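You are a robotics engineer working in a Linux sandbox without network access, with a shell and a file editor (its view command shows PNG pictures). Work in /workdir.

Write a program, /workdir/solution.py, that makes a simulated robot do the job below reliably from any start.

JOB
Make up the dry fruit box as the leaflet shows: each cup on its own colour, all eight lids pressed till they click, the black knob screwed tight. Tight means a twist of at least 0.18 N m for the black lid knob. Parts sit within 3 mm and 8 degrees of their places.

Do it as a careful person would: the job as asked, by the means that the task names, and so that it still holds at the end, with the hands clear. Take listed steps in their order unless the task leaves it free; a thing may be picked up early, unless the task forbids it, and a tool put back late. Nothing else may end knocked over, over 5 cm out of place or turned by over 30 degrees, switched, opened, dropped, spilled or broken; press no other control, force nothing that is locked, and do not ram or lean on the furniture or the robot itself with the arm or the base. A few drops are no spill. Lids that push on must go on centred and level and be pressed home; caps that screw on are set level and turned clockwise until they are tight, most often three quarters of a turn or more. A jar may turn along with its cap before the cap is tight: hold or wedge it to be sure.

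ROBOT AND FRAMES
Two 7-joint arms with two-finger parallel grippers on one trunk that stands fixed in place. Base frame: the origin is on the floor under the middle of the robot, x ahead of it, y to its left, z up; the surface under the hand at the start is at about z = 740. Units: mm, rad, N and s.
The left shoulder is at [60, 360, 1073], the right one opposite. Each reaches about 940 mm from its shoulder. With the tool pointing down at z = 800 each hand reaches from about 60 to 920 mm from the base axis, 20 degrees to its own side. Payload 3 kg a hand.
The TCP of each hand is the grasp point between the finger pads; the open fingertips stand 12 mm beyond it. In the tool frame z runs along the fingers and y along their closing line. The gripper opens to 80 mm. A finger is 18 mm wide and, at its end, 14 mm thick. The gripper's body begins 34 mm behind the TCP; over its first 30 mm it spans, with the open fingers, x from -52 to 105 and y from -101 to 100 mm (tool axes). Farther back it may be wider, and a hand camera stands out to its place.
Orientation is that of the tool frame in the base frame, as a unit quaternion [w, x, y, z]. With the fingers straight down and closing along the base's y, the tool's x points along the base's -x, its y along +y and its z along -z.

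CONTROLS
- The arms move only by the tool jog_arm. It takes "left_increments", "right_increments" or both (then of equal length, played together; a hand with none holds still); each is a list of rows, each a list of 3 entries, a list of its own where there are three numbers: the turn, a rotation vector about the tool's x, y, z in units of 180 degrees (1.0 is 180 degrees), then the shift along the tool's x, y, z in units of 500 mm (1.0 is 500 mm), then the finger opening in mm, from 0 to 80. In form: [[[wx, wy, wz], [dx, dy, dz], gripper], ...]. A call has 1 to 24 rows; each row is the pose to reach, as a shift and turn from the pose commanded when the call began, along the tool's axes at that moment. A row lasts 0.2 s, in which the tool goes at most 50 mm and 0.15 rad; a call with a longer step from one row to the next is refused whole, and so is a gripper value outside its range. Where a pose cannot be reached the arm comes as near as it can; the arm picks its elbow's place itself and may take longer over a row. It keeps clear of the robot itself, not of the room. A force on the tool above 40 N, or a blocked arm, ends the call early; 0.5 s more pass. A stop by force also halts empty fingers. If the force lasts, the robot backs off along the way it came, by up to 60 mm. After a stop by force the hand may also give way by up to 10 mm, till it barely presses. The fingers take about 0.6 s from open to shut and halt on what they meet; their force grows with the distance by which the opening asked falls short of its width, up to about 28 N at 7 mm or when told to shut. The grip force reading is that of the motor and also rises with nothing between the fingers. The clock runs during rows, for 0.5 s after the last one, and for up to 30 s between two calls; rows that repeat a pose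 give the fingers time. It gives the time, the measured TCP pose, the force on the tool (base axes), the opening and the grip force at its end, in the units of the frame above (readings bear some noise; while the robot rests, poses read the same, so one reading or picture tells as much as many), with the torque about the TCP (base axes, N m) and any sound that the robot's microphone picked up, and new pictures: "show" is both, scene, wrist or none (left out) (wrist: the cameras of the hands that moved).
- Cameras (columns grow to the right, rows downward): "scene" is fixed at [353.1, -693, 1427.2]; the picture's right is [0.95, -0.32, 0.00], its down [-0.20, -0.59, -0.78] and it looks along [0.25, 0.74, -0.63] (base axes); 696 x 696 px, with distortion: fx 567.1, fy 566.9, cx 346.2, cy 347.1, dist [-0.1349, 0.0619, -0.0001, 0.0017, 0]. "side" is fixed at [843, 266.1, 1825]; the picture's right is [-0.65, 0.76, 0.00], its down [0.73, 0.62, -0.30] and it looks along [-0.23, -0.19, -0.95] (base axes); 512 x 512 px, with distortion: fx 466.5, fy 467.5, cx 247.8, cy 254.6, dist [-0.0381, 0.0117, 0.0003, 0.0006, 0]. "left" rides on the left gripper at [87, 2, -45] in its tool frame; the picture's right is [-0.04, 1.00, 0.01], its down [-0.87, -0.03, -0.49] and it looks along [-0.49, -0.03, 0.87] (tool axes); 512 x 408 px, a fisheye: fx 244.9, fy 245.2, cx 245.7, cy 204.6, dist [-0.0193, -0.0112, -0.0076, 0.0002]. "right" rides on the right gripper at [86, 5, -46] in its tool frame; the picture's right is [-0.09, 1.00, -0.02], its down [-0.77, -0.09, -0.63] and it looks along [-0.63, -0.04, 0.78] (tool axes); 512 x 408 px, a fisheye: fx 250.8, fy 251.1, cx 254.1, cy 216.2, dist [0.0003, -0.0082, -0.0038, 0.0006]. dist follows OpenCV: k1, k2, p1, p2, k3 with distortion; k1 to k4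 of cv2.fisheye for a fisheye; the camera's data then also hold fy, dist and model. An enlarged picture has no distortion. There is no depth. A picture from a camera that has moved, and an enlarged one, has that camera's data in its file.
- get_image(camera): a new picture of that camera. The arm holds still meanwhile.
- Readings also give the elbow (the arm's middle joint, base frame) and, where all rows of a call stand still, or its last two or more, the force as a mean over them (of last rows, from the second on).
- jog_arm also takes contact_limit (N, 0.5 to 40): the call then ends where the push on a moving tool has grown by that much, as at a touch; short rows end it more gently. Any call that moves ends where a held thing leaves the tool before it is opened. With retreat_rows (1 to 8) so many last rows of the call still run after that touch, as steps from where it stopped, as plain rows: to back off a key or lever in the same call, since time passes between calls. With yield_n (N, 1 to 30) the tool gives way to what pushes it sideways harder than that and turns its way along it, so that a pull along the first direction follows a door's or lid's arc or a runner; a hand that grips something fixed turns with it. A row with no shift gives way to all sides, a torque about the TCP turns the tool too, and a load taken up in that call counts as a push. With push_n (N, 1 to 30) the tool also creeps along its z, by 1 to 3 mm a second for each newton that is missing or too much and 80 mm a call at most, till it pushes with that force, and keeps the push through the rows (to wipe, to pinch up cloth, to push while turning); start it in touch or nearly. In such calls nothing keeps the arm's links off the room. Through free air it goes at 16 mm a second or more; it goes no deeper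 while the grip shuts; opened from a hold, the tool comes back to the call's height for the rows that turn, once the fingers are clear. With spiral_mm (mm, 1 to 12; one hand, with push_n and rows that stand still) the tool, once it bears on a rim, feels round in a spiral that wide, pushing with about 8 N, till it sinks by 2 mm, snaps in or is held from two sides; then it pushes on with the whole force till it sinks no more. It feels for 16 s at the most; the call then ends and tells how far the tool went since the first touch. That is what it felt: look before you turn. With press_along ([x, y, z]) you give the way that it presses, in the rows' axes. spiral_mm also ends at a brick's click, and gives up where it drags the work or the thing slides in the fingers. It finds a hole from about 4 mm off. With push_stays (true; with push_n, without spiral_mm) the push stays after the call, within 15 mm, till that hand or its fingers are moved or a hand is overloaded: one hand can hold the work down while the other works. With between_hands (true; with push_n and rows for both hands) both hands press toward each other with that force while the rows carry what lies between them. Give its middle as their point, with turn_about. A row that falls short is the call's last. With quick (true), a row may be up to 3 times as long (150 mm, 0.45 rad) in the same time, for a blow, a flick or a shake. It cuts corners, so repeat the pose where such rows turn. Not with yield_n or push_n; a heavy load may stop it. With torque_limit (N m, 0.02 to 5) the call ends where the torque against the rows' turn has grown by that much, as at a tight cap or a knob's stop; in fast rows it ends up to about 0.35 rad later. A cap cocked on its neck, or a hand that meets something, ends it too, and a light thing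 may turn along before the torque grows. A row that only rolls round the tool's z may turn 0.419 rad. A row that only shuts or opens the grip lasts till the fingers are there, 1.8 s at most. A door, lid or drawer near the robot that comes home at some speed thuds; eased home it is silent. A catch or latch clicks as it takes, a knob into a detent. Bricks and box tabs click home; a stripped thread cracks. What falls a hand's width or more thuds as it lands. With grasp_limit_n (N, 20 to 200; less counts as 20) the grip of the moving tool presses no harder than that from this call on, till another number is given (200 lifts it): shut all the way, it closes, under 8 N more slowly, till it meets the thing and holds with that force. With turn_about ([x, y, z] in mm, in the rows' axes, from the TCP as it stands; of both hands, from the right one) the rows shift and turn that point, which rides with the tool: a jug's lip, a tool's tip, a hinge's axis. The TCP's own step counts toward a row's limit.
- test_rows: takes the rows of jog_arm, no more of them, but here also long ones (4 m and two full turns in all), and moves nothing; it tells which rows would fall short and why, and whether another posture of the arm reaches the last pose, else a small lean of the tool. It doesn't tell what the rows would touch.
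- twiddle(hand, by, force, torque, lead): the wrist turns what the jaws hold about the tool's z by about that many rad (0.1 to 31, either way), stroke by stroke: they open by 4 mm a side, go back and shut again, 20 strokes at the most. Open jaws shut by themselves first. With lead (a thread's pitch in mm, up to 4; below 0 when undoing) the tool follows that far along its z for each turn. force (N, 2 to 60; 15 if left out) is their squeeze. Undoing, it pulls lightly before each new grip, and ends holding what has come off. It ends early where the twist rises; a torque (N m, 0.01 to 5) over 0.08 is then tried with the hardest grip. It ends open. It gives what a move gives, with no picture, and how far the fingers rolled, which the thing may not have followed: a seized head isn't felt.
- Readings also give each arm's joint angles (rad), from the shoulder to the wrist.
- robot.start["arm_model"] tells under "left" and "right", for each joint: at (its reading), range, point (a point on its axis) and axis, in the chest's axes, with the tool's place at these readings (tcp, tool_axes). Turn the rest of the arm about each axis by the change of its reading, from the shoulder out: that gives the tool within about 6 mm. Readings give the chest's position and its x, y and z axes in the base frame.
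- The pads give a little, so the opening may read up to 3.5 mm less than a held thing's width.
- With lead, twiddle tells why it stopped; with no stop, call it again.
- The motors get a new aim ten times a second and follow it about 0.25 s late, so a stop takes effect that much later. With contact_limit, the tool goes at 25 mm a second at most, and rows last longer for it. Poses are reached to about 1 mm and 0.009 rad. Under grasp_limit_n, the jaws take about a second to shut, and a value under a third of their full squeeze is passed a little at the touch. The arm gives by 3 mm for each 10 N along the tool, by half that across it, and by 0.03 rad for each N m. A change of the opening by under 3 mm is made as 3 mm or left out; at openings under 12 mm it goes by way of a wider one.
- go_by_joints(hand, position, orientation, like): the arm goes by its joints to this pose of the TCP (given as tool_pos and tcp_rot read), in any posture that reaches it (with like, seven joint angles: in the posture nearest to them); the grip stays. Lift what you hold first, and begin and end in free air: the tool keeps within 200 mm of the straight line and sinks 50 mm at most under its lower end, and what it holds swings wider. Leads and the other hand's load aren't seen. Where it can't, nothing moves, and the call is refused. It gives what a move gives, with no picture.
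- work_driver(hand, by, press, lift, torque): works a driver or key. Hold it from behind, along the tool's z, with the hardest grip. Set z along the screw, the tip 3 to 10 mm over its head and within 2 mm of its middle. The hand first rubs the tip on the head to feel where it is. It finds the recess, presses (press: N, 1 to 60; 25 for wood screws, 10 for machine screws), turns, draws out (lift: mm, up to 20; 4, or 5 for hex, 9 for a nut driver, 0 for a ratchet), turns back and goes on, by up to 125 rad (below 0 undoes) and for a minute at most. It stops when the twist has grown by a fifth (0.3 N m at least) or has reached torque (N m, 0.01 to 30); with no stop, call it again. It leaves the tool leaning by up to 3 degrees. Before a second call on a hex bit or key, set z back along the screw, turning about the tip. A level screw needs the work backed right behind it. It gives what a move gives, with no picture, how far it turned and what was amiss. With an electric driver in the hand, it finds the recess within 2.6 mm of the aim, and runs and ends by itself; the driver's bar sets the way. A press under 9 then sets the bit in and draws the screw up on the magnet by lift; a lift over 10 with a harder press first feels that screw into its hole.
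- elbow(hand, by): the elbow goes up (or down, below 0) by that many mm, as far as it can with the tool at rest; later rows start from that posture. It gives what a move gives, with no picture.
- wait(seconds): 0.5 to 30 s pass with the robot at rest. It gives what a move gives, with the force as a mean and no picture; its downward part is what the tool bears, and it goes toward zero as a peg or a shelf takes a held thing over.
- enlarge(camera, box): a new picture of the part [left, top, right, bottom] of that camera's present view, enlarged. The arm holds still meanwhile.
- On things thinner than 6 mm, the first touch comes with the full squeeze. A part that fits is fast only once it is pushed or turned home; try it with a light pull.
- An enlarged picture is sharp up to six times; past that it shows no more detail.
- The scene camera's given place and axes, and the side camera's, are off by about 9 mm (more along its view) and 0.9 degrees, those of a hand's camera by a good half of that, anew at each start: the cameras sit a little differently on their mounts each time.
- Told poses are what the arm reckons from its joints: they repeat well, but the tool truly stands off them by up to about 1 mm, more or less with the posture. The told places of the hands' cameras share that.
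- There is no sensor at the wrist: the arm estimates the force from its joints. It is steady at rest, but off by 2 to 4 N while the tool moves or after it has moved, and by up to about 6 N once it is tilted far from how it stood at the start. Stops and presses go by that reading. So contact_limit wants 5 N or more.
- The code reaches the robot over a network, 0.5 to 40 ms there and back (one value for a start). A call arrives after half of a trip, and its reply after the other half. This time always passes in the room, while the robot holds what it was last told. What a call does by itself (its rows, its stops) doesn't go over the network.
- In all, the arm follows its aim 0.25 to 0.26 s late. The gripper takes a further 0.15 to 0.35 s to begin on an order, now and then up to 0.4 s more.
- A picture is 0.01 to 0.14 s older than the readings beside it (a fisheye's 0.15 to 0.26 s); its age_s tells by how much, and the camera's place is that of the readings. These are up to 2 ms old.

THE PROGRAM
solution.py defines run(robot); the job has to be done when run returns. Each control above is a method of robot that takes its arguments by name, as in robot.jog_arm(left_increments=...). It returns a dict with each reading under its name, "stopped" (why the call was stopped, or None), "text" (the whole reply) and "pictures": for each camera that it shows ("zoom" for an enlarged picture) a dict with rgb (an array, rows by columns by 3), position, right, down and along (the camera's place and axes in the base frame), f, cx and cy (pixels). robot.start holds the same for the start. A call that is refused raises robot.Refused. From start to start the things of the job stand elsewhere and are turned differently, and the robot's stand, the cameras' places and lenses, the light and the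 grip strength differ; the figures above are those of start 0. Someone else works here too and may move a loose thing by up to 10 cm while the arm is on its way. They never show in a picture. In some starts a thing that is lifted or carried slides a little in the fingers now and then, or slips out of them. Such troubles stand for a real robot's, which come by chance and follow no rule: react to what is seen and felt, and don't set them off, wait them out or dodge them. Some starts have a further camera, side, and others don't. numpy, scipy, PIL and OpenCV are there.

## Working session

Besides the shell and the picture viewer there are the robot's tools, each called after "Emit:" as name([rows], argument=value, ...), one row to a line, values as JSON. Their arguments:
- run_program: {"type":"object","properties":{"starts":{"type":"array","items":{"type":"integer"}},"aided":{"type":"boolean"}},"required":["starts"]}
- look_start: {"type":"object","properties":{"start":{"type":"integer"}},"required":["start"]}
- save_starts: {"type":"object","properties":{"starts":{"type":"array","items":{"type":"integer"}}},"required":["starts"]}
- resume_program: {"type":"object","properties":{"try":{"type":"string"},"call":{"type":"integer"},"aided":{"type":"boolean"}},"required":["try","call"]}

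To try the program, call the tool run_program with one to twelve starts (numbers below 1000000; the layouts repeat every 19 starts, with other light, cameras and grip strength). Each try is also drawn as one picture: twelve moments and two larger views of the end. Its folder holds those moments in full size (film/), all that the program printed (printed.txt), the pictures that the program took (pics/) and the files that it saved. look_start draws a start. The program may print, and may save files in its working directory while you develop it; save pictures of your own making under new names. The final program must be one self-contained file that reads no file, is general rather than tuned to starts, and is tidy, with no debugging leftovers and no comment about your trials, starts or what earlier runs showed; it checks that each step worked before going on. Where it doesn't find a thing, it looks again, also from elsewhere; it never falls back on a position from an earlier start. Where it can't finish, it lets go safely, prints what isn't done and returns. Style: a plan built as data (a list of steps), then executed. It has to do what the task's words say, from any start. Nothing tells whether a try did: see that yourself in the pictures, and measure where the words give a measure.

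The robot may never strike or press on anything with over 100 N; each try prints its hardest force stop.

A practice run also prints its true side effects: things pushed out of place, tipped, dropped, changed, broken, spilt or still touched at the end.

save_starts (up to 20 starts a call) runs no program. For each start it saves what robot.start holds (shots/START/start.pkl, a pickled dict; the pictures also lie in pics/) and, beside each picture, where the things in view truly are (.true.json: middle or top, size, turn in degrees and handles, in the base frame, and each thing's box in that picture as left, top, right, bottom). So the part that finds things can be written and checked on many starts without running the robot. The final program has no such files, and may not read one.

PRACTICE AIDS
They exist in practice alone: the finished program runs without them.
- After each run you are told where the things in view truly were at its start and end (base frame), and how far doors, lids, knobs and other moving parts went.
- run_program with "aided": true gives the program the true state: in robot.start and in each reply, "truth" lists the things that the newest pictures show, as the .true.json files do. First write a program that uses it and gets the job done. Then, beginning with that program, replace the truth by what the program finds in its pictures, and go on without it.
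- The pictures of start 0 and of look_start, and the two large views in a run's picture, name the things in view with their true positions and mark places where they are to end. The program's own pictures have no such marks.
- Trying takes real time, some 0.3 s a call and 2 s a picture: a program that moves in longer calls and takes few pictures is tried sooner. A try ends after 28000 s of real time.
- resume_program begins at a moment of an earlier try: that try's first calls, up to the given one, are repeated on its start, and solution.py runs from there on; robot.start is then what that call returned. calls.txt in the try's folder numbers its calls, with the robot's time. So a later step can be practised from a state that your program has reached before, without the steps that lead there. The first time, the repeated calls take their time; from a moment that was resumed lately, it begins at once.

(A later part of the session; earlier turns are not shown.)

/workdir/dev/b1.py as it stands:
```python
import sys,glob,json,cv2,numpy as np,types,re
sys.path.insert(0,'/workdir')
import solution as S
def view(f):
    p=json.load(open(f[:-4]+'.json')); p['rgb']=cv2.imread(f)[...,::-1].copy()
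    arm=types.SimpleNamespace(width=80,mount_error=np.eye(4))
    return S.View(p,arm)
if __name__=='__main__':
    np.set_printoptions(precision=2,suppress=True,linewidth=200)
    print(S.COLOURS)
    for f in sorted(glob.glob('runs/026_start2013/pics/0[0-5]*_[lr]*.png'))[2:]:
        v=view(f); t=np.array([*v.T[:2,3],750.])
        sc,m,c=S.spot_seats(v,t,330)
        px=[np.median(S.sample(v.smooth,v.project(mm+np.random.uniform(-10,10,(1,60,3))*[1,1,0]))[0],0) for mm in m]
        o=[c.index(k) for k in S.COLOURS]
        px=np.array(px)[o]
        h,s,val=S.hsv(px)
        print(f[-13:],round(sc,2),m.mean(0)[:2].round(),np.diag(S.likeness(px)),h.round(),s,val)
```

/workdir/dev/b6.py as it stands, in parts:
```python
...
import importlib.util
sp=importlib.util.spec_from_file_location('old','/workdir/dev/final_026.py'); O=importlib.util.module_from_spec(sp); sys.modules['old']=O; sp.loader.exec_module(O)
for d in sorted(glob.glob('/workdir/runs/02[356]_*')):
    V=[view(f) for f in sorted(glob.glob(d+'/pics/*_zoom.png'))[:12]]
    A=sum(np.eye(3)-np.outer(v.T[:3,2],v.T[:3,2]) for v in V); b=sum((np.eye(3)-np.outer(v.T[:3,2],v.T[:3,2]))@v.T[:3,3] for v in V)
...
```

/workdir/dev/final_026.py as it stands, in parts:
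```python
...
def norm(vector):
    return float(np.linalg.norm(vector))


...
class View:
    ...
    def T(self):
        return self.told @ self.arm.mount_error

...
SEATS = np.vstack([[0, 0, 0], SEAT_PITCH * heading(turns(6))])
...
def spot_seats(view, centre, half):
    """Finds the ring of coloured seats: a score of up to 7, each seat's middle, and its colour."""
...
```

```bash
cd /workdir/dev; cat > b7.py <<'EOF'
from b1 import *
import importlib.util,collections
sp=importlib.util.spec_from_file_location('old','/workdir/dev/final_026.py'); O=importlib.util.module_from_spec(sp); sys.modules['old']=O; sp.loader.exec_module(O)
X=np.c_[S.SEATS[:,:2],np.ones(7)]
def res(m): return np.linalg.norm(X@np.linalg.lstsq(X,m[:,:2],rcond=None)[0]-m[:,:2],axis=1)
R=[];W=collections.Counter()
for d in sorted(glob.glob('/workdir/runs/02[356]_*')):
    V=[view(f) for f in sorted(glob.glob(d+'/pics/*_zoom.png'))[:12]]
    A=sum(np.eye(3)-np.outer(v.T[:3,2],v.T[:3,2]) for v in V); b=sum((np.eye(3)-np.outer(v.T[:3,2],v.T[:3,2]))@v.T[:3,3] for v in V)
    c=np.linalg.solve(A,b); c[2]=755
    for v in V:
        s,m,col=S.spot_seats(v,c,150); so,mo,co=O.spot_seats(v,c,150)
        dd=np.abs(m-mo[[co.index(k) for k in col]]).max(1)
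        R.append((res(m).max(),res(mo).max(),dd.max()))
        if dd.max()>2: W[col[dd.argmax()]]+=1
R=np.array(R); print(np.percentile(R,[50,90,99,100],axis=0).round(2),W); print(R[R[:,2]>2].round(1).T)
EOF
python3 b7.py
```

```text
[[ 1.99  2.05  0.16]
 [ 4.21  4.67  1.66]
 [ 6.55  8.74  4.21]
 [ 9.2  11.25  6.81]] Counter({'orange': 24, 'white': 1})
[[ 3.8  1.6  7.8  9.2  3.2  5.4  5.1  4.9  4.6  4.3  5.6  4.2  5.   5.
   4.1  5.8  3.   6.8  5.5  2.6  5.3  4.1  2.9  7.8  4.9]
 [ 4.7  2.4  9.4 11.3  3.9  6.4  5.8  6.1  5.6  6.3  9.1  6.2  6.   6.1
   5.4  7.3  5.8  9.   7.5  2.1  7.6  5.6  4.9 10.2  5.5]
 [ 2.3  2.5  2.6  3.1  2.6  2.1  2.5  2.4  3.2  3.8  6.8  4.3  2.   2.2
   2.3  2.6  5.5  3.7  3.9  3.7  4.5  2.9  5.2  3.6  2.3]]
```

```bash
cd /workdir; cat dev/build.sh; dev/build.sh
```

```text
#!/bin/sh
cd /workdir
if [ "$1" = final ]; then cat src/[a-z]_*.py | grep -v '#dev$' > solution.py; else cat src/[a-z]_*.py dev/rec.py > solution.py; fi
n=$(ls runs | tail -1 | cut -c1-3); cp solution.py dev/builds/$(printf %03d $(expr $n + 1)).py
python3 -m py_compile solution.py && wc -l solution.py; rm -rf __pycache__
1688 solution.py
```

Emit:
run_program(starts=[2006,2017,2012,2013,30012,30017,30018,30007])

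```text
start 2006: the program ran to its end; ended at 897 s after 422 calls; force stops 0; side effects: none; picture: runs/028_start2006/film.png
truly, at the start (base frame, mm): red cashew cup middle [731.0, -198.0, 763.0], turned 175.0 degrees; blue almond cup middle [551.0, 75.0, 763.0], turned -55.0 degrees; yellow raisin cup middle [690.0, 137.0, 763.0], turned 79.0 degrees; purple pistachio cup middle [766.0, 107.0, 763.0], turned -69.0 degrees; orange cardamom cup middle [555.0, -296.0, 763.0], turned 55.0 degrees; green melon seed cup middle [585.0, 234.0, 763.0], turned 114.0 degrees; white date cup middle [523.0, -190.0, 763.0], turned 3.0 degrees; brass knob collar middle [527.0, -84.0, 752.0], turned 95.0 degrees; small clear cup lid middle [595.0, -399.0, 758.0], turned 144.0 degrees; small clear cup lid middle [555.0, -15.0, 758.0], turned 125.0 degrees; small clear cup lid middle [555.0, 320.0, 758.0], turned 66.0 degrees; small clear cup lid middle [690.0, -375.0, 758.0], turned 151.0 degrees; small clear cup lid middle [592.0, 142.0, 758.0], turned -122.0 degrees; small clear cup lid middle [787.0, -360.0, 758.0], turned 47.0 degrees; small clear cup lid middle [679.0, -255.0, 758.0], turned -117.0 degrees; large window lid middle [750.0, 262.0, 762.0], turned 116.0 degrees
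truly, at the end (base frame, mm): red cashew cup middle [720.0, -22.0, 766.0], turned 99.0 degrees; blue almond cup middle [781.0, -30.0, 766.0], turned -53.0 degrees; yellow raisin cup middle [744.0, -79.0, 766.0], turned 24.0 degrees; purple pistachio cup middle [683.0, -71.0, 766.0], turned -86.0 degrees; orange cardamom cup middle [659.0, -14.0, 766.0], turned 40.0 degrees; green melon seed cup middle [696.0, 34.0, 766.0], turned 46.0 degrees; white date cup middle [758.0, 26.0, 766.0], turned 65.0 degrees; brass knob collar middle [720.0, -23.0, 816.0], turned 92.0 degrees; small clear cup lid middle [696.0, 34.0, 789.0], turned 109.0 degrees; small clear cup lid middle [720.0, -22.0, 789.0], turned 122.0 degrees; small clear cup lid middle [758.0, 26.0, 789.0], turned 90.0 degrees; small clear cup lid middle [659.0, -14.0, 789.0], turned 146.0 degrees; small clear cup lid middle [781.0, -30.0, 789.0], turned -111.0 degrees; small clear cup lid middle [683.0, -71.0, 789.0], turned 73.0 degrees; small clear cup lid middle [744.0, -79.0, 789.0], turned -160.0 degrees; large window lid middle [720.0, -22.0, 814.0], turned 123.0 degrees

start 2017: the program ran to its end; ended at 836 s after 435 calls; force stops 0; side effects: none; picture: runs/028_start2017/film.png
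truly, at the start (base frame, mm): red cashew cup middle [717.0, -178.0, 762.0], turned 136.0 degrees; blue almond cup middle [372.0, 467.0, 762.0], turned -99.0 degrees; yellow raisin cup middle [511.0, -274.0, 762.0], turned 118.0 degrees; purple pistachio cup middle [440.0, -146.0, 762.0], turned 69.0 degrees; orange cardamom cup middle [582.0, -145.0, 762.0], turned 152.0 degrees; green melon seed cup middle [417.0, 43.0, 762.0], turned -49.0 degrees; white date cup middle [653.0, -136.0, 762.0], turned -91.0 degrees; brass knob collar middle [434.0, -314.0, 746.0], turned 88.0 degrees; small clear cup lid middle [602.0, 278.0, 757.0], turned -1.0 degrees; small clear cup lid middle [530.0, 271.0, 757.0], turned -121.0 degrees; small clear cup lid middle [601.0, -236.0, 757.0], turned -46.0 degrees; small clear cup lid middle [394.0, 339.0, 757.0], turned 37.0 degrees; small clear cup lid middle [443.0, 270.0, 757.0], turned 109.0 degrees; small clear cup lid middle [426.0, 198.0, 757.0], turned -10.0 degrees; small clear cup lid middle [620.0, -26.0, 757.0], turned -34.0 degrees; large window lid middle [546.0, 423.0, 761.0], turned 157.0 degrees
truly, at the end (base frame, mm): red cashew cup middle [578.0, 115.0, 766.0], turned 140.0 degrees; blue almond cup middle [642.0, 122.0, 766.0], turned 42.0 degrees; yellow raisin cup middle [615.0, 63.0, 766.0], turned 82.0 degrees; purple pistachio cup middle [552.0, 57.0, 766.0], turned 120.0 degrees; orange cardamom cup middle [515.0, 108.0, 766.0], turned 145.0 degrees; green melon seed cup middle [541.0, 166.0, 766.0], turned -100.0 degrees; white date cup middle [604.0, 173.0, 766.0], turned -19.0 degrees; brass knob collar middle [578.0, 115.0, 818.0], turned 165.0 degrees; small clear cup lid middle [552.0,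 57.0, 790.0], turned 103.0 degrees; small clear cup lid middle [642.0, 122.0, 790.0], turned -56.0 degrees; small clear cup lid middle [541.0, 166.0, 790.0], turned -56.0 degrees; small clear cup lid middle [604.0, 173.0, 790.0], turned 36.0 degrees; small clear cup lid middle [515.0, 108.0, 790.0], turned 107.0 degrees; small clear cup lid middle [615.0, 63.0, 790.0], turned -20.0 degrees; small clear cup lid middle [578.0, 115.0, 790.0], turned -129.0 degrees; large window lid middle [578.0, 115.0, 815.0], turned 150.0 degrees

start 2012: the program ran to its end; ended at 956 s after 455 calls; force stops 0; side effects: none; picture: runs/028_start2012/film.png
truly, at the start (base frame, mm): red cashew cup middle [711.0, -537.0, 768.0], turned 10.0 degrees; blue almond cup middle [804.0, -363.0, 768.0], turned 165.0 degrees; yellow raisin cup middle [588.0, -248.0, 768.0], turned 16.0 degrees; purple pistachio cup middle [507.0, -377.0, 768.0], turned -35.0 degrees; orange cardamom cup middle [805.0, -439.0, 765.0], turned -5.0 degrees; green melon seed cup middle [659.0, -348.0, 768.0], turned -135.0 degrees; white date cup middle [594.0, -521.0, 768.0], turned 170.0 degrees; brass knob collar middle [576.0, -180.0, 757.0], turned 160.0 degrees; small clear cup lid middle [831.0, -4.0, 763.0], turned 137.0 degrees; small clear cup lid middle [755.0, 10.0, 763.0], turned -98.0 degrees; small clear cup lid middle [617.0, 256.0, 762.0], turned 81.0 degrees; small clear cup lid middle [644.0, 149.0, 763.0], turned 170.0 degrees; small clear cup lid middle [639.0, 57.0, 763.0], turned 10.0 degrees; small clear cup lid middle [625.0, -21.0, 763.0], turned 70.0 degrees; small clear cup lid middle [536.0, -97.0, 761.0], turned 170.0 degrees; large window lid middle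 [819.0, 156.0, 768.0], turned 14.0 degrees
truly, at the end (base frame, mm): red cashew cup middle [745.0, -132.0, 772.0], turned 11.0 degrees; blue almond cup middle [807.0, -153.0, 772.0], turned -158.0 degrees; yellow raisin cup middle [758.0, -197.0, 772.0], turned 103.0 degrees; purple pistachio cup middle [696.0, -175.0, 772.0], turned -9.0 degrees; orange cardamom cup middle [682.0, -111.0, 772.0], turned 163.0 degrees; green melon seed cup middle [732.0, -68.0, 772.0], turned -26.0 degrees; white date cup middle [794.0, -89.0, 772.0], turned -134.0 degrees; brass knob collar middle [745.0, -132.0, 826.0], turned 144.0 degrees; small clear cup lid middle [807.0, -153.0, 797.0], turned 156.0 degrees; small clear cup lid middle [745.0, -132.0, 797.0], turned -36.0 degrees; small clear cup lid middle [732.0, -68.0, 797.0], turned 61.0 degrees; small clear cup lid middle [794.0, -89.0, 797.0], turned 177.0 degrees; small clear cup lid middle [682.0, -111.0, 797.0], turned 38.0 degrees; small clear cup lid middle [758.0, -197.0, 797.0], turned 66.0 degrees; small clear cup lid middle [696.0, -175.0, 797.0], turned 179.0 degrees; large window lid middle [745.0, -133.0, 823.0], turned -45.0 degrees

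start 2013: the program ran to its end; ended at 898 s after 448 calls; force stops 0; side effects: none; picture: runs/028_start2013/film.png
truly, at the start (base frame, mm): red cashew cup middle [496.0, -35.0, 764.0], turned 29.0 degrees; blue almond cup middle [595.0, 0.0, 764.0], turned -41.0 degrees; yellow raisin cup middle [617.0, -86.0, 764.0], turned 105.0 degrees; purple pistachio cup middle [530.0, -171.0, 764.0], turned -34.0 degrees; orange cardamom cup middle [805.0, -236.0, 759.0], turned 156.0 degrees; green melon seed cup middle [702.0, -46.0, 764.0], turned 115.0 degrees; white date cup middle [651.0, -210.0, 764.0], turned 140.0 degrees; brass knob collar middle [428.0, -55.0, 754.0], turned -101.0 degrees; small clear cup lid middle [627.0, 252.0, 760.0], turned 84.0 degrees; small clear cup lid middle [541.0, 263.0, 760.0], turned -45.0 degrees; small clear cup lid middle [284.0, 465.0, 754.0], turned 58.0 degrees; small clear cup lid middle [411.0, 324.0, 760.0], turned -95.0 degrees; small clear cup lid middle [410.0, 253.0, 760.0], turned -110.0 degrees; small clear cup lid middle [424.0, 186.0, 760.0], turned -74.0 degrees; small clear cup lid middle [425.0, 109.0, 760.0], turned 140.0 degrees; large window lid middle [547.0, 400.0, 764.0], turned -93.0 degrees
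truly, at the end (base frame, mm): red cashew cup middle [594.0, 126.0, 768.0], turned 11.0 degrees; blue almond cup middle [649.0, 141.0, 768.0], turned -94.0 degrees; yellow raisin cup middle [634.0, 86.0, 768.0], turned 50.0 degrees; purple pistachio cup middle [579.0, 71.0, 768.0], turned 23.0 degrees; orange cardamom cup middle [539.0, 111.0, 768.0], turned -8.0 degrees; green melon seed cup middle [553.0, 167.0, 768.0], turned -116.0 degrees; white date cup middle [609.0, 181.0, 768.0], turned -132.0 degrees; brass knob collar middle [594.0, 125.0, 815.0], turned -105.0 degrees; small clear cup lid middle [649.0, 141.0, 790.0], turned 157.0 degrees; small clear cup lid middle [594.0, 126.0, 790.0], turned 10.0 degrees; small clear cup lid middle [553.0, 167.0, 790.0], turned -37.0 degrees; small clear cup lid middle [609.0, 181.0, 790.0], turned -62.0 degrees; small clear cup lid middle [539.0, 111.0, 790.0], turned -120.0 degrees; small clear cup lid middle [579.0, 71.0, 790.0], turned -39.0 degrees; small clear cup lid middle [634.0, 86.0, 790.0], turned 119.0 degrees; large window lid middle [594.0, 126.0, 812.0], turned -88.0 degrees

start 30012: the program ran to its end; ended at 847 s after 403 calls; force stops 0; side effects: none; picture: runs/028_start30012/film.png
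truly, at the start (base frame, mm): red cashew cup middle [731.0, -198.0, 763.0], turned 175.0 degrees; blue almond cup middle [551.0, 75.0, 763.0], turned -55.0 degrees; yellow raisin cup middle [690.0, 137.0, 763.0], turned 79.0 degrees; purple pistachio cup middle [766.0, 107.0, 763.0], turned -69.0 degrees; orange cardamom cup middle [555.0, -296.0, 763.0], turned 55.0 degrees; green melon seed cup middle [585.0, 234.0, 763.0], turned 114.0 degrees; white date cup middle [523.0, -190.0, 763.0], turned 3.0 degrees; brass knob collar middle [527.0, -84.0, 752.0], turned 95.0 degrees; small clear cup lid middle [595.0, -399.0, 758.0], turned 144.0 degrees; small clear cup lid middle [555.0, -15.0, 758.0], turned 125.0 degrees; small clear cup lid middle [555.0, 320.0, 758.0], turned 66.0 degrees; small clear cup lid middle [690.0, -375.0, 758.0], turned 151.0 degrees; small clear cup lid middle [592.0, 142.0, 758.0], turned -122.0 degrees; small clear cup lid middle [787.0, -360.0, 758.0], turned 47.0 degrees; small clear cup lid middle [679.0, -255.0, 758.0], turned -117.0 degrees; large window lid middle [750.0, 262.0, 762.0], turned 116.0 degrees
truly, at the end (base frame, mm): red cashew cup middle [720.0, -26.0, 766.0], turned 101.0 degrees; blue almond cup middle [781.0, -32.0, 766.0], turned -51.0 degrees; yellow raisin cup middle [745.0, -81.0, 766.0], turned 25.0 degrees; purple pistachio cup middle [684.0, -75.0, 766.0], turned -69.0 degrees; orange cardamom cup middle [659.0, -20.0, 766.0], turned 41.0 degrees; green melon seed cup middle [695.0, 30.0, 766.0], turned 51.0 degrees; white date cup middle [755.0, 24.0, 766.0], turned 74.0 degrees; brass knob collar middle [719.0, -25.0, 816.0], turned 94.0 degrees; small clear cup lid middle [695.0, 30.0,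 789.0], turned 114.0 degrees; small clear cup lid middle [720.0, -26.0, 789.0], turned 124.0 degrees; small clear cup lid middle [755.0, 24.0, 789.0], turned 95.0 degrees; small clear cup lid middle [659.0, -20.0, 789.0], turned 151.0 degrees; small clear cup lid middle [781.0, -32.0, 789.0], turned -105.0 degrees; small clear cup lid middle [684.0, -75.0, 789.0], turned 74.0 degrees; small clear cup lid middle [745.0, -81.0, 789.0], turned -158.0 degrees; large window lid middle [720.0, -25.0, 814.0], turned 122.0 degrees

start 30017: the program ran to its end; ended at 803 s after 418 calls; force stops 0; side effects: none; picture: runs/028_start30017/film.png
truly, at the start (base frame, mm): red cashew cup middle [637.0, 197.0, 759.0], turned -62.0 degrees; blue almond cup middle [487.0, -252.0, 759.0], turned -51.0 degrees; yellow raisin cup middle [607.0, 99.0, 759.0], turned -38.0 degrees; purple pistachio cup middle [816.0, 29.0, 759.0], turned 11.0 degrees; orange cardamom cup middle [685.0, -508.0, 759.0], turned -68.0 degrees; green melon seed cup middle [591.0, -333.0, 759.0], turned 29.0 degrees; white date cup middle [743.0, -282.0, 759.0], turned -165.0 degrees; brass knob collar middle [515.0, -149.0, 749.0], turned -49.0 degrees; small clear cup lid middle [601.0, -234.0, 755.0], turned -15.0 degrees; small clear cup lid middle [702.0, 34.0, 755.0], turned 69.0 degrees; small clear cup lid middle [601.0, 356.0, 749.0], turned -19.0 degrees; small clear cup lid middle [681.0, -348.0, 755.0], turned -83.0 degrees; small clear cup lid middle [552.0, -57.0, 755.0], turned 5.0 degrees; small clear cup lid middle [599.0, 24.0, 755.0], turned -47.0 degrees; small clear cup lid middle [463.0, -443.0, 755.0], turned -11.0 degrees; large window lid middle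 [780.0, 195.0, 759.0], turned -47.0 degrees
truly, at the end (base frame, mm): red cashew cup middle [705.0, -103.0, 763.0], turned 106.0 degrees; blue almond cup middle [761.0, -119.0, 763.0], turned -71.0 degrees; yellow raisin cup middle [720.0, -159.0, 763.0], turned 62.0 degrees; purple pistachio cup middle [664.0, -144.0, 763.0], turned 52.0 degrees; orange cardamom cup middle [649.0, -89.0, 763.0], turned 150.0 degrees; green melon seed cup middle [690.0, -48.0, 763.0], turned 130.0 degrees; white date cup middle [746.0, -63.0, 763.0], turned -118.0 degrees; brass knob collar middle [705.0, -104.0, 810.0], turned -47.0 degrees; small clear cup lid middle [664.0, -144.0, 785.0], turned -23.0 degrees; small clear cup lid middle [705.0, -103.0, 785.0], turned 99.0 degrees; small clear cup lid middle [690.0, -48.0, 785.0], turned 25.0 degrees; small clear cup lid middle [649.0, -89.0, 785.0], turned -62.0 degrees; small clear cup lid middle [761.0, -119.0, 785.0], turned 8.0 degrees; small clear cup lid middle [720.0, -159.0, 785.0], turned -70.0 degrees; small clear cup lid middle [746.0, -63.0, 785.0], turned 10.0 degrees; large window lid middle [705.0, -103.0, 807.0], turned -78.0 degrees

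start 30018: the program ran to its end; ended at 948 s after 446 calls; force stops 0; side effects: none; picture: runs/028_start30018/film.png
truly, at the start (base frame, mm): red cashew cup middle [711.0, -538.0, 768.0], turned 10.0 degrees; blue almond cup middle [804.0, -363.0, 768.0], turned 165.0 degrees; yellow raisin cup middle [588.0, -248.0, 768.0], turned 16.0 degrees; purple pistachio cup middle [507.0, -377.0, 768.0], turned -35.0 degrees; orange cardamom cup middle [805.0, -439.0, 765.0], turned -5.0 degrees; green melon seed cup middle [659.0, -348.0, 768.0], turned -135.0 degrees; white date cup middle [593.0, -521.0, 768.0], turned 170.0 degrees; brass knob collar middle [576.0, -180.0, 757.0], turned 160.0 degrees; small clear cup lid middle [831.0, -5.0, 763.0], turned 137.0 degrees; small clear cup lid middle [755.0, 9.0, 763.0], turned -98.0 degrees; small clear cup lid middle [617.0, 256.0, 762.0], turned 81.0 degrees; small clear cup lid middle [644.0, 149.0, 763.0], turned 170.0 degrees; small clear cup lid middle [639.0, 56.0, 763.0], turned 10.0 degrees; small clear cup lid middle [625.0, -21.0, 763.0], turned 70.0 degrees; small clear cup lid middle [536.0, -97.0, 761.0], turned 170.0 degrees; large window lid middle [819.0, 155.0, 768.0], turned 14.0 degrees
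truly, at the end (base frame, mm): red cashew cup middle [741.0, -129.0, 772.0], turned 12.0 degrees; blue almond cup middle [805.0, -145.0, 772.0], turned -160.0 degrees; yellow raisin cup middle [759.0, -192.0, 772.0], turned 104.0 degrees; purple pistachio cup middle [695.0, -176.0, 772.0], turned -6.0 degrees; orange cardamom cup middle [677.0, -113.0, 772.0], turned 163.0 degrees; green melon seed cup middle [723.0, -65.0, 772.0], turned -25.0 degrees; white date cup middle [787.0, -82.0, 772.0], turned -131.0 degrees; brass knob collar middle [741.0, -129.0, 826.0], turned 143.0 degrees; small clear cup lid middle [805.0, -145.0, 797.0], turned 145.0 degrees; small clear cup lid middle [741.0, -129.0, 797.0], turned -33.0 degrees; small clear cup lid middle [723.0, -65.0, 797.0], turned 51.0 degrees; small clear cup lid middle [787.0, -82.0, 797.0], turned 166.0 degrees; small clear cup lid middle [677.0, -113.0, 797.0], turned 43.0 degrees; small clear cup lid middle [759.0, -192.0, 797.0], turned 68.0 degrees; small clear cup lid middle [695.0, -176.0, 797.0], turned -177.0 degrees; large window lid middle [741.0, -129.0, 823.0], turned -15.0 degrees

start 30007: the program ran to its end; ended at 1099 s after 848 calls; force stops 0; side effects: df knob on the floor; picture: runs/028_start30007/film.png
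truly, at the start (base frame, mm): red cashew cup middle [612.0, -334.0, 774.0], turned -6.0 degrees; blue almond cup middle [446.0, -395.0, 774.0], turned -165.0 degrees; yellow raisin cup middle [414.0, -283.0, 774.0], turned 158.0 degrees; purple pistachio cup middle [502.0, -229.0, 774.0], turned 39.0 degrees; orange cardamom cup middle [474.0, -299.0, 774.0], turned -13.0 degrees; green melon seed cup middle [352.0, -437.0, 774.0], turned 28.0 degrees; white date cup middle [528.0, -482.0, 774.0], turned 109.0 degrees; brass knob collar middle [353.0, -191.0, 763.0], turned 29.0 degrees; small clear cup lid middle [663.0, 10.0, 769.0], turned -39.0 degrees; small clear cup lid middle [597.0, 43.0, 769.0], turned 38.0 degrees; small clear cup lid middle [523.0, 285.0, 769.0], turned 12.0 degrees; small clear cup lid middle [497.0, 194.0, 769.0], turned 81.0 degrees; small clear cup lid middle [488.0, 115.0, 769.0], turned 123.0 degrees; small clear cup lid middle [464.0, 9.0, 769.0], turned 51.0 degrees; small clear cup lid middle [323.0, -302.0, 769.0], turned -170.0 degrees; large window lid middle [639.0, 178.0, 773.0], turned 83.0 degrees
truly, at the end (base frame, mm): red cashew cup middle [575.0, -98.0, 777.0], turned 1.0 degrees; blue almond cup middle [631.0, -111.0, 777.0], turned 176.0 degrees; yellow raisin cup middle [591.0, -153.0, 777.0], turned 103.0 degrees; purple pistachio cup middle [536.0, -141.0, 777.0], turned 130.0 degrees; orange cardamom cup middle [520.0, -86.0, 777.0], turned -40.0 degrees; green melon seed cup middle [558.0, -44.0, 777.0], turned 23.0 degrees; white date cup middle [614.0, -57.0, 777.0], turned 173.0 degrees; brass knob collar middle [575.0, -99.0, 824.0], turned 42.0 degrees; small clear cup lid middle [631.0, -111.0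, 799.0], turned -57.0 degrees; small clear cup lid middle [575.0, -98.0, 799.0], turned 124.0 degrees; small clear cup lid middle [558.0, -44.0, 799.0], turned -19.0 degrees; small clear cup lid middle [520.0, -86.0, 799.0], turned 99.0 degrees; small clear cup lid middle [536.0, -141.0, 799.0], turned 133.0 degrees; small clear cup lid middle [591.0, -153.0, 799.0], turned 23.0 degrees; small clear cup lid middle [614.0, -57.0, 799.0], turned -133.0 degrees; large window lid middle [575.0, -99.0, 822.0], turned 81.0 degrees
```

```bash
cd /workdir; P=runs/028_start30007/printed.txt; wc -l $P; grep -n "^knob\|^collar\|Not done\|not done" $P | cut -c1-220; n=$(grep -n "^knob" $P | head -1 | cut -d: -f1); sed -n "$((n-45)),$((n+14))p" $P | cut -c1-230
```

```text
4823 runs/028_start30007/printed.txt
948:knob: the left hand did not get to where it was sent: stopped in row 6 (left hand): the held thing left the tool; the commanded pose is now the measured one
1820:Stopped: the knob is not to be seen. Not done: knob.
PLACED collar [-0.7  0.  -0.4] 0.92 free 0 -1 0.94
  #447 get_image
track box [-0.4 -0.1  0.5] 0.0 0.96
STEP knob
route right 3.5 [420. -88. 758.] gaps 5.6 49.1 -0.25 0 0
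  #448 691.2 l [331.6, 539.3, 1100.9] F [-2.0, -2.1, 1.2] Tz -0.16 w 79.8 0.0  
  #449 694.6 r [690.7, -415.2, 821.5] F [0.2, 0.1, 0.6] Tz 0.0 w 80.0 0.2  
  #450 enlarge
    ex knob  [ 691.8 -416.8  775.7] 180 0.94 [27. 20. 18.] True True True
route right 16.5 [492.  96. 774.] gaps 5.1 87.0 2.78 0 2.5
  #451 699.7 r [689.4, -416.8, 824.7] F [0.1, 0.5, 1.0] Tz 0.01 w 80.0 0.1  
  #452 enlarge
    ex knob  [ 692.3 -416.2  776.1] 180 0.96 [29. 21. 15.] True True True
  #453 701.5 r [690.1, -415.8, 799.2] F [-0.6, -0.1, 1.0] Tz 0.18 w 45.0 0.0  
  #454 703.6 r [690.7, -415.7, 763.0] F [-0.5, -0.8, 0.3] Tz 0.3 w 45.0 0.1 {'contact_limit': 7} 
  #455 705.5 r [690.5, -416.7, 762.9] F [-0.4, -1.0, 0.0] Tz 0.26 w 30.3 35.2  
grip -1.4 [ 0.5 -0.7 -0.2]
  #456 706.6 r [689.8, -416.4, 786.7] F [-1.6, 0.9, 1.3] Tz -0.03 w 30.3 35.6  
  #457 712.0 r [489.9, 108.5, 821.7] F [2.0, 0.3, -0.4] Tz 0.29 w 30.0 34.3  
  #458 enlarge
in hand [ 0.5  0.6 -0.1] 0.85 [-0.  -3.6  0. ] 0.94 foot [ -6.1   0.5 -11.2]
  #459 713.8 r [491.9, 109.4, 789.5] F [1.1, 0.1, 0.4] Tz 0.26 w 30.0 34.5  
  #460 714.7 r [492.0, 109.7, 785.9] F [1.5, 0.3, 0.0] Tz 0.32 w 30.0 34.3 {'contact_limit': 8} 
lower [0.5 0.4 6.5]
  #461 716.7 r [491.3, 108.8, 778.6] F [2.4, 0.6, 0.8] Tz 0.37 w 30.0 34.4 {'contact_limit': 6} ['touch@6']
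lower [-0.1 -0.5 -0.8]
  #462 718.6 r [491.1, 108.8, 778.6] F [2.1, 0.6, 0.5] Tz 0.33 w 40.0 0.0  
  #463 720.0 r [490.6, 108.2, 839.8] F [2.6, 0.0, -0.2] Tz 0.16 w 40.0 0.0  
  #464 721.1 r [490.4, 108.4, 839.8] F [2.7, 0.1, -0.2] Tz 0.18 w 80.0 0.1  
route left 12.0 [584. 128. 774.] gaps 117.1 87.0 1.5707963267948966 0 0
  #465 729.0 r [330.1, -540.4, 1099.0] F [1.1, 0.3, 0.7] Tz -0.03 w 80.0 0.1  
  #466 733.0 l [490.0, 116.0, 842.3] F [-1.2, -0.6, -0.8] Tz 0.06 w 79.8 0.0  
  #467 enlarge
    ex knob  [484.9  81.8 764.4] 66 0.95 [36. 35. 34.] True True True
route left 5.1 [516. 188. 758.] gaps 117.9 155.1 -0.25 0 0
  #468 741.7 l [479.8, 106.5, 849.3] F [-0.3, -1.1, 1.5] Tz 0.1 w 79.8 0.1  
  #469 744.8 l [475.2, 102.3, 838.1] F [0.8, -1.4, -0.1] Tz 0.18 w 79.8 0.0  
  #470 enlarge
    ex knob  [484.8  83.2 762.8] 68 0.89 [51. 51. 51.] True True True
  #471 746.6 l [475.0, 104.5, 812.0] F [-1.5, -1.5, 2.3] Tz 0.26 w 47.8 0.0  
  #472 748.7 l [475.2, 104.1, 773.4] F [-0.6, -1.0, 2.4] Tz 0.16 w 47.8 0.1 {'contact_limit': 7} 
  #473 750.7 l [475.3, 104.0, 773.2] F [-0.6, -0.6, 2.4] Tz 0.14 w 30.2 34.7  
grip -1.5 [ 0.6 -0.  -0.1]
  #474 752.0 l [474.9, 104.0, 796.8] F [-0.4, 0.9, -1.8] Tz 0.12 w 30.2 35.2  
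  #475 753.5 l [483.5, 120.7, 840.4] F [-0.7, -1.6, -0.2] Tz 0.02 w 20.3 0.1  ['stopped in row 6 (left hand): the held thing left the tool; the commanded pose is now the measured one']
knob: the left hand did not get to where it was sent: stopped in row 6 (left hand): the held thing left the tool; the commanded pose is now the measured one
TROUBLE knob the left hand did not get to where it was sent: stopped in row 6 (left hand): the held thing left the tool; the commanded pose is now the measured one
  #476 754.8 l [483.5, 120.8, 840.4] F [-0.9, -1.8, -0.2] Tz 0.12 w 20.3 0.0  ['heard: thud, thud']
  #477 756.0 l [470.6, 119.4, 878.1] F [1.5, -0.4, 0.6] Tz -0.1 w 20.3 0.1  
  #478 761.3 l [520.5, 94.8, 1017.8] F [-4.7, -0.4, -0.5] Tz -0.12 w 80.0 0.0  
  #479 763.0 l [522.1, 94.4, 1022.5] F [-1.7, -0.5, 0.3] Tz 0.03 w 80.0 0.1  
  #480 enlarge
    ex cup  [336.9  39.7 756.4] 0 0.24 [55. 55. 56.] False True True
    ex cup  [261.9 164.4 759.1] 24 0.25 [159. 142. 121.] True True False
    ex cup  [490.7 296.8 756.8] 0 0.18 [138. 100.  74.] True True True
    ex cup  [353.3 116.9 759.6] 27 0.3 [43. 41. 38.] False True True
    ex cup  [264.8 130.1 756.1] 0 0.24 [159. 142. 123.] True True True
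    ex cup  [367.1 169.8 756.6] 0 0.31 [98. 86. 70.] True True True
    ex cup  [331.9 143.1 748.1] 0 0.28 [55. 53. 52.] False True True
    ex cup  [334.3  95.8 757.2] 26 0.33 [30. 28. 26.] False True True
```

```bash
cd /workdir; wc -l src/*; grep -n "def \|^class " src/g_*.py src/h_*.py | cut -c1-120
```

```text
   89 src/a_geometry.py
  156 src/b_arm.py
   98 src/c_view.py
  235 src/d_fit.py
   86 src/e_parts.py
  445 src/f_bench.py
  170 src/g_plan.py
  376 src/h_job.py
 1655 total
src/g_plan.py:12:class Grip:
src/g_plan.py:18:    def cost(self):
src/g_plan.py:22:    def eased(self):
src/g_plan.py:25:    def tool(self, thing, yaw, cant=0.):
src/g_plan.py:36:class Stance:
src/g_plan.py:45:class Route:
src/g_plan.py:53:def way_out(T):
src/g_plan.py:58:class Planner:
src/g_plan.py:61:    def __init__(self, bench, thing, thorough=False):
src/g_plan.py:74:    def gaps(self, thing, T, opening):
src/g_plan.py:95:    def stances(self, thing, grips):
src/g_plan.py:104:        def options(arm, pitch):
src/g_plan.py:131:    def resting_places(self):
src/g_plan.py:148:    def join(takes, puts):
src/g_plan.py:153:    def route(self, goal):
src/h_job.py:4:class Step:
src/h_job.py:10:    def part(self):
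src/h_job.py:14:    def loose_fit(self):
src/h_job.py:17:    def __str__(self):
src/h_job.py:30:def brought(thing, goal):
src/h_job.py:36:def noting_snag(thing, stance):
src/h_job.py:45:class Job:
src/h_job.py:48:    def __init__(self, robot):
src/h_job.py:58:    def held(self):
src/h_job.py:62:    def holding(self):
src/h_job.py:65:    def prepare(self):
src/h_job.py:75:    def sight(self, step):
src/h_job.py:93:    def choose(self, step):
src/h_job.py:105:    def hover(self, thing, goal):
src/h_job.py:133:    def take(self, thing, stance):
src/h_job.py:157:    def check_grip(self):
src/h_job.py:178:    def let_go(self, spare=8.):
src/h_job.py:188:    def lower(self, goal, start, beyond=1.):
src/h_job.py:203:    def fetch(self, thing, step):
src/h_job.py:224:    def press(self, force, rows, **options):
src/h_job.py:228:    def set_in(self, goal):
src/h_job.py:237:    def click_on(self, goal):
src/h_job.py:248:    def slip_on(self, goal):
src/h_job.py:256:    def screw_on(self, goal):
src/h_job.py:269:    def tighten(self):
src/h_job.py:287:    def attempt(self, step):
src/h_job.py:300:    def confirm(self, step):
src/h_job.py:320:    def put_down(self):
src/h_job.py:332:    def recover(self):
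src/h_job.py:351:    def persist(self, name, action, *arguments):
src/h_job.py:363:def run(robot):
```

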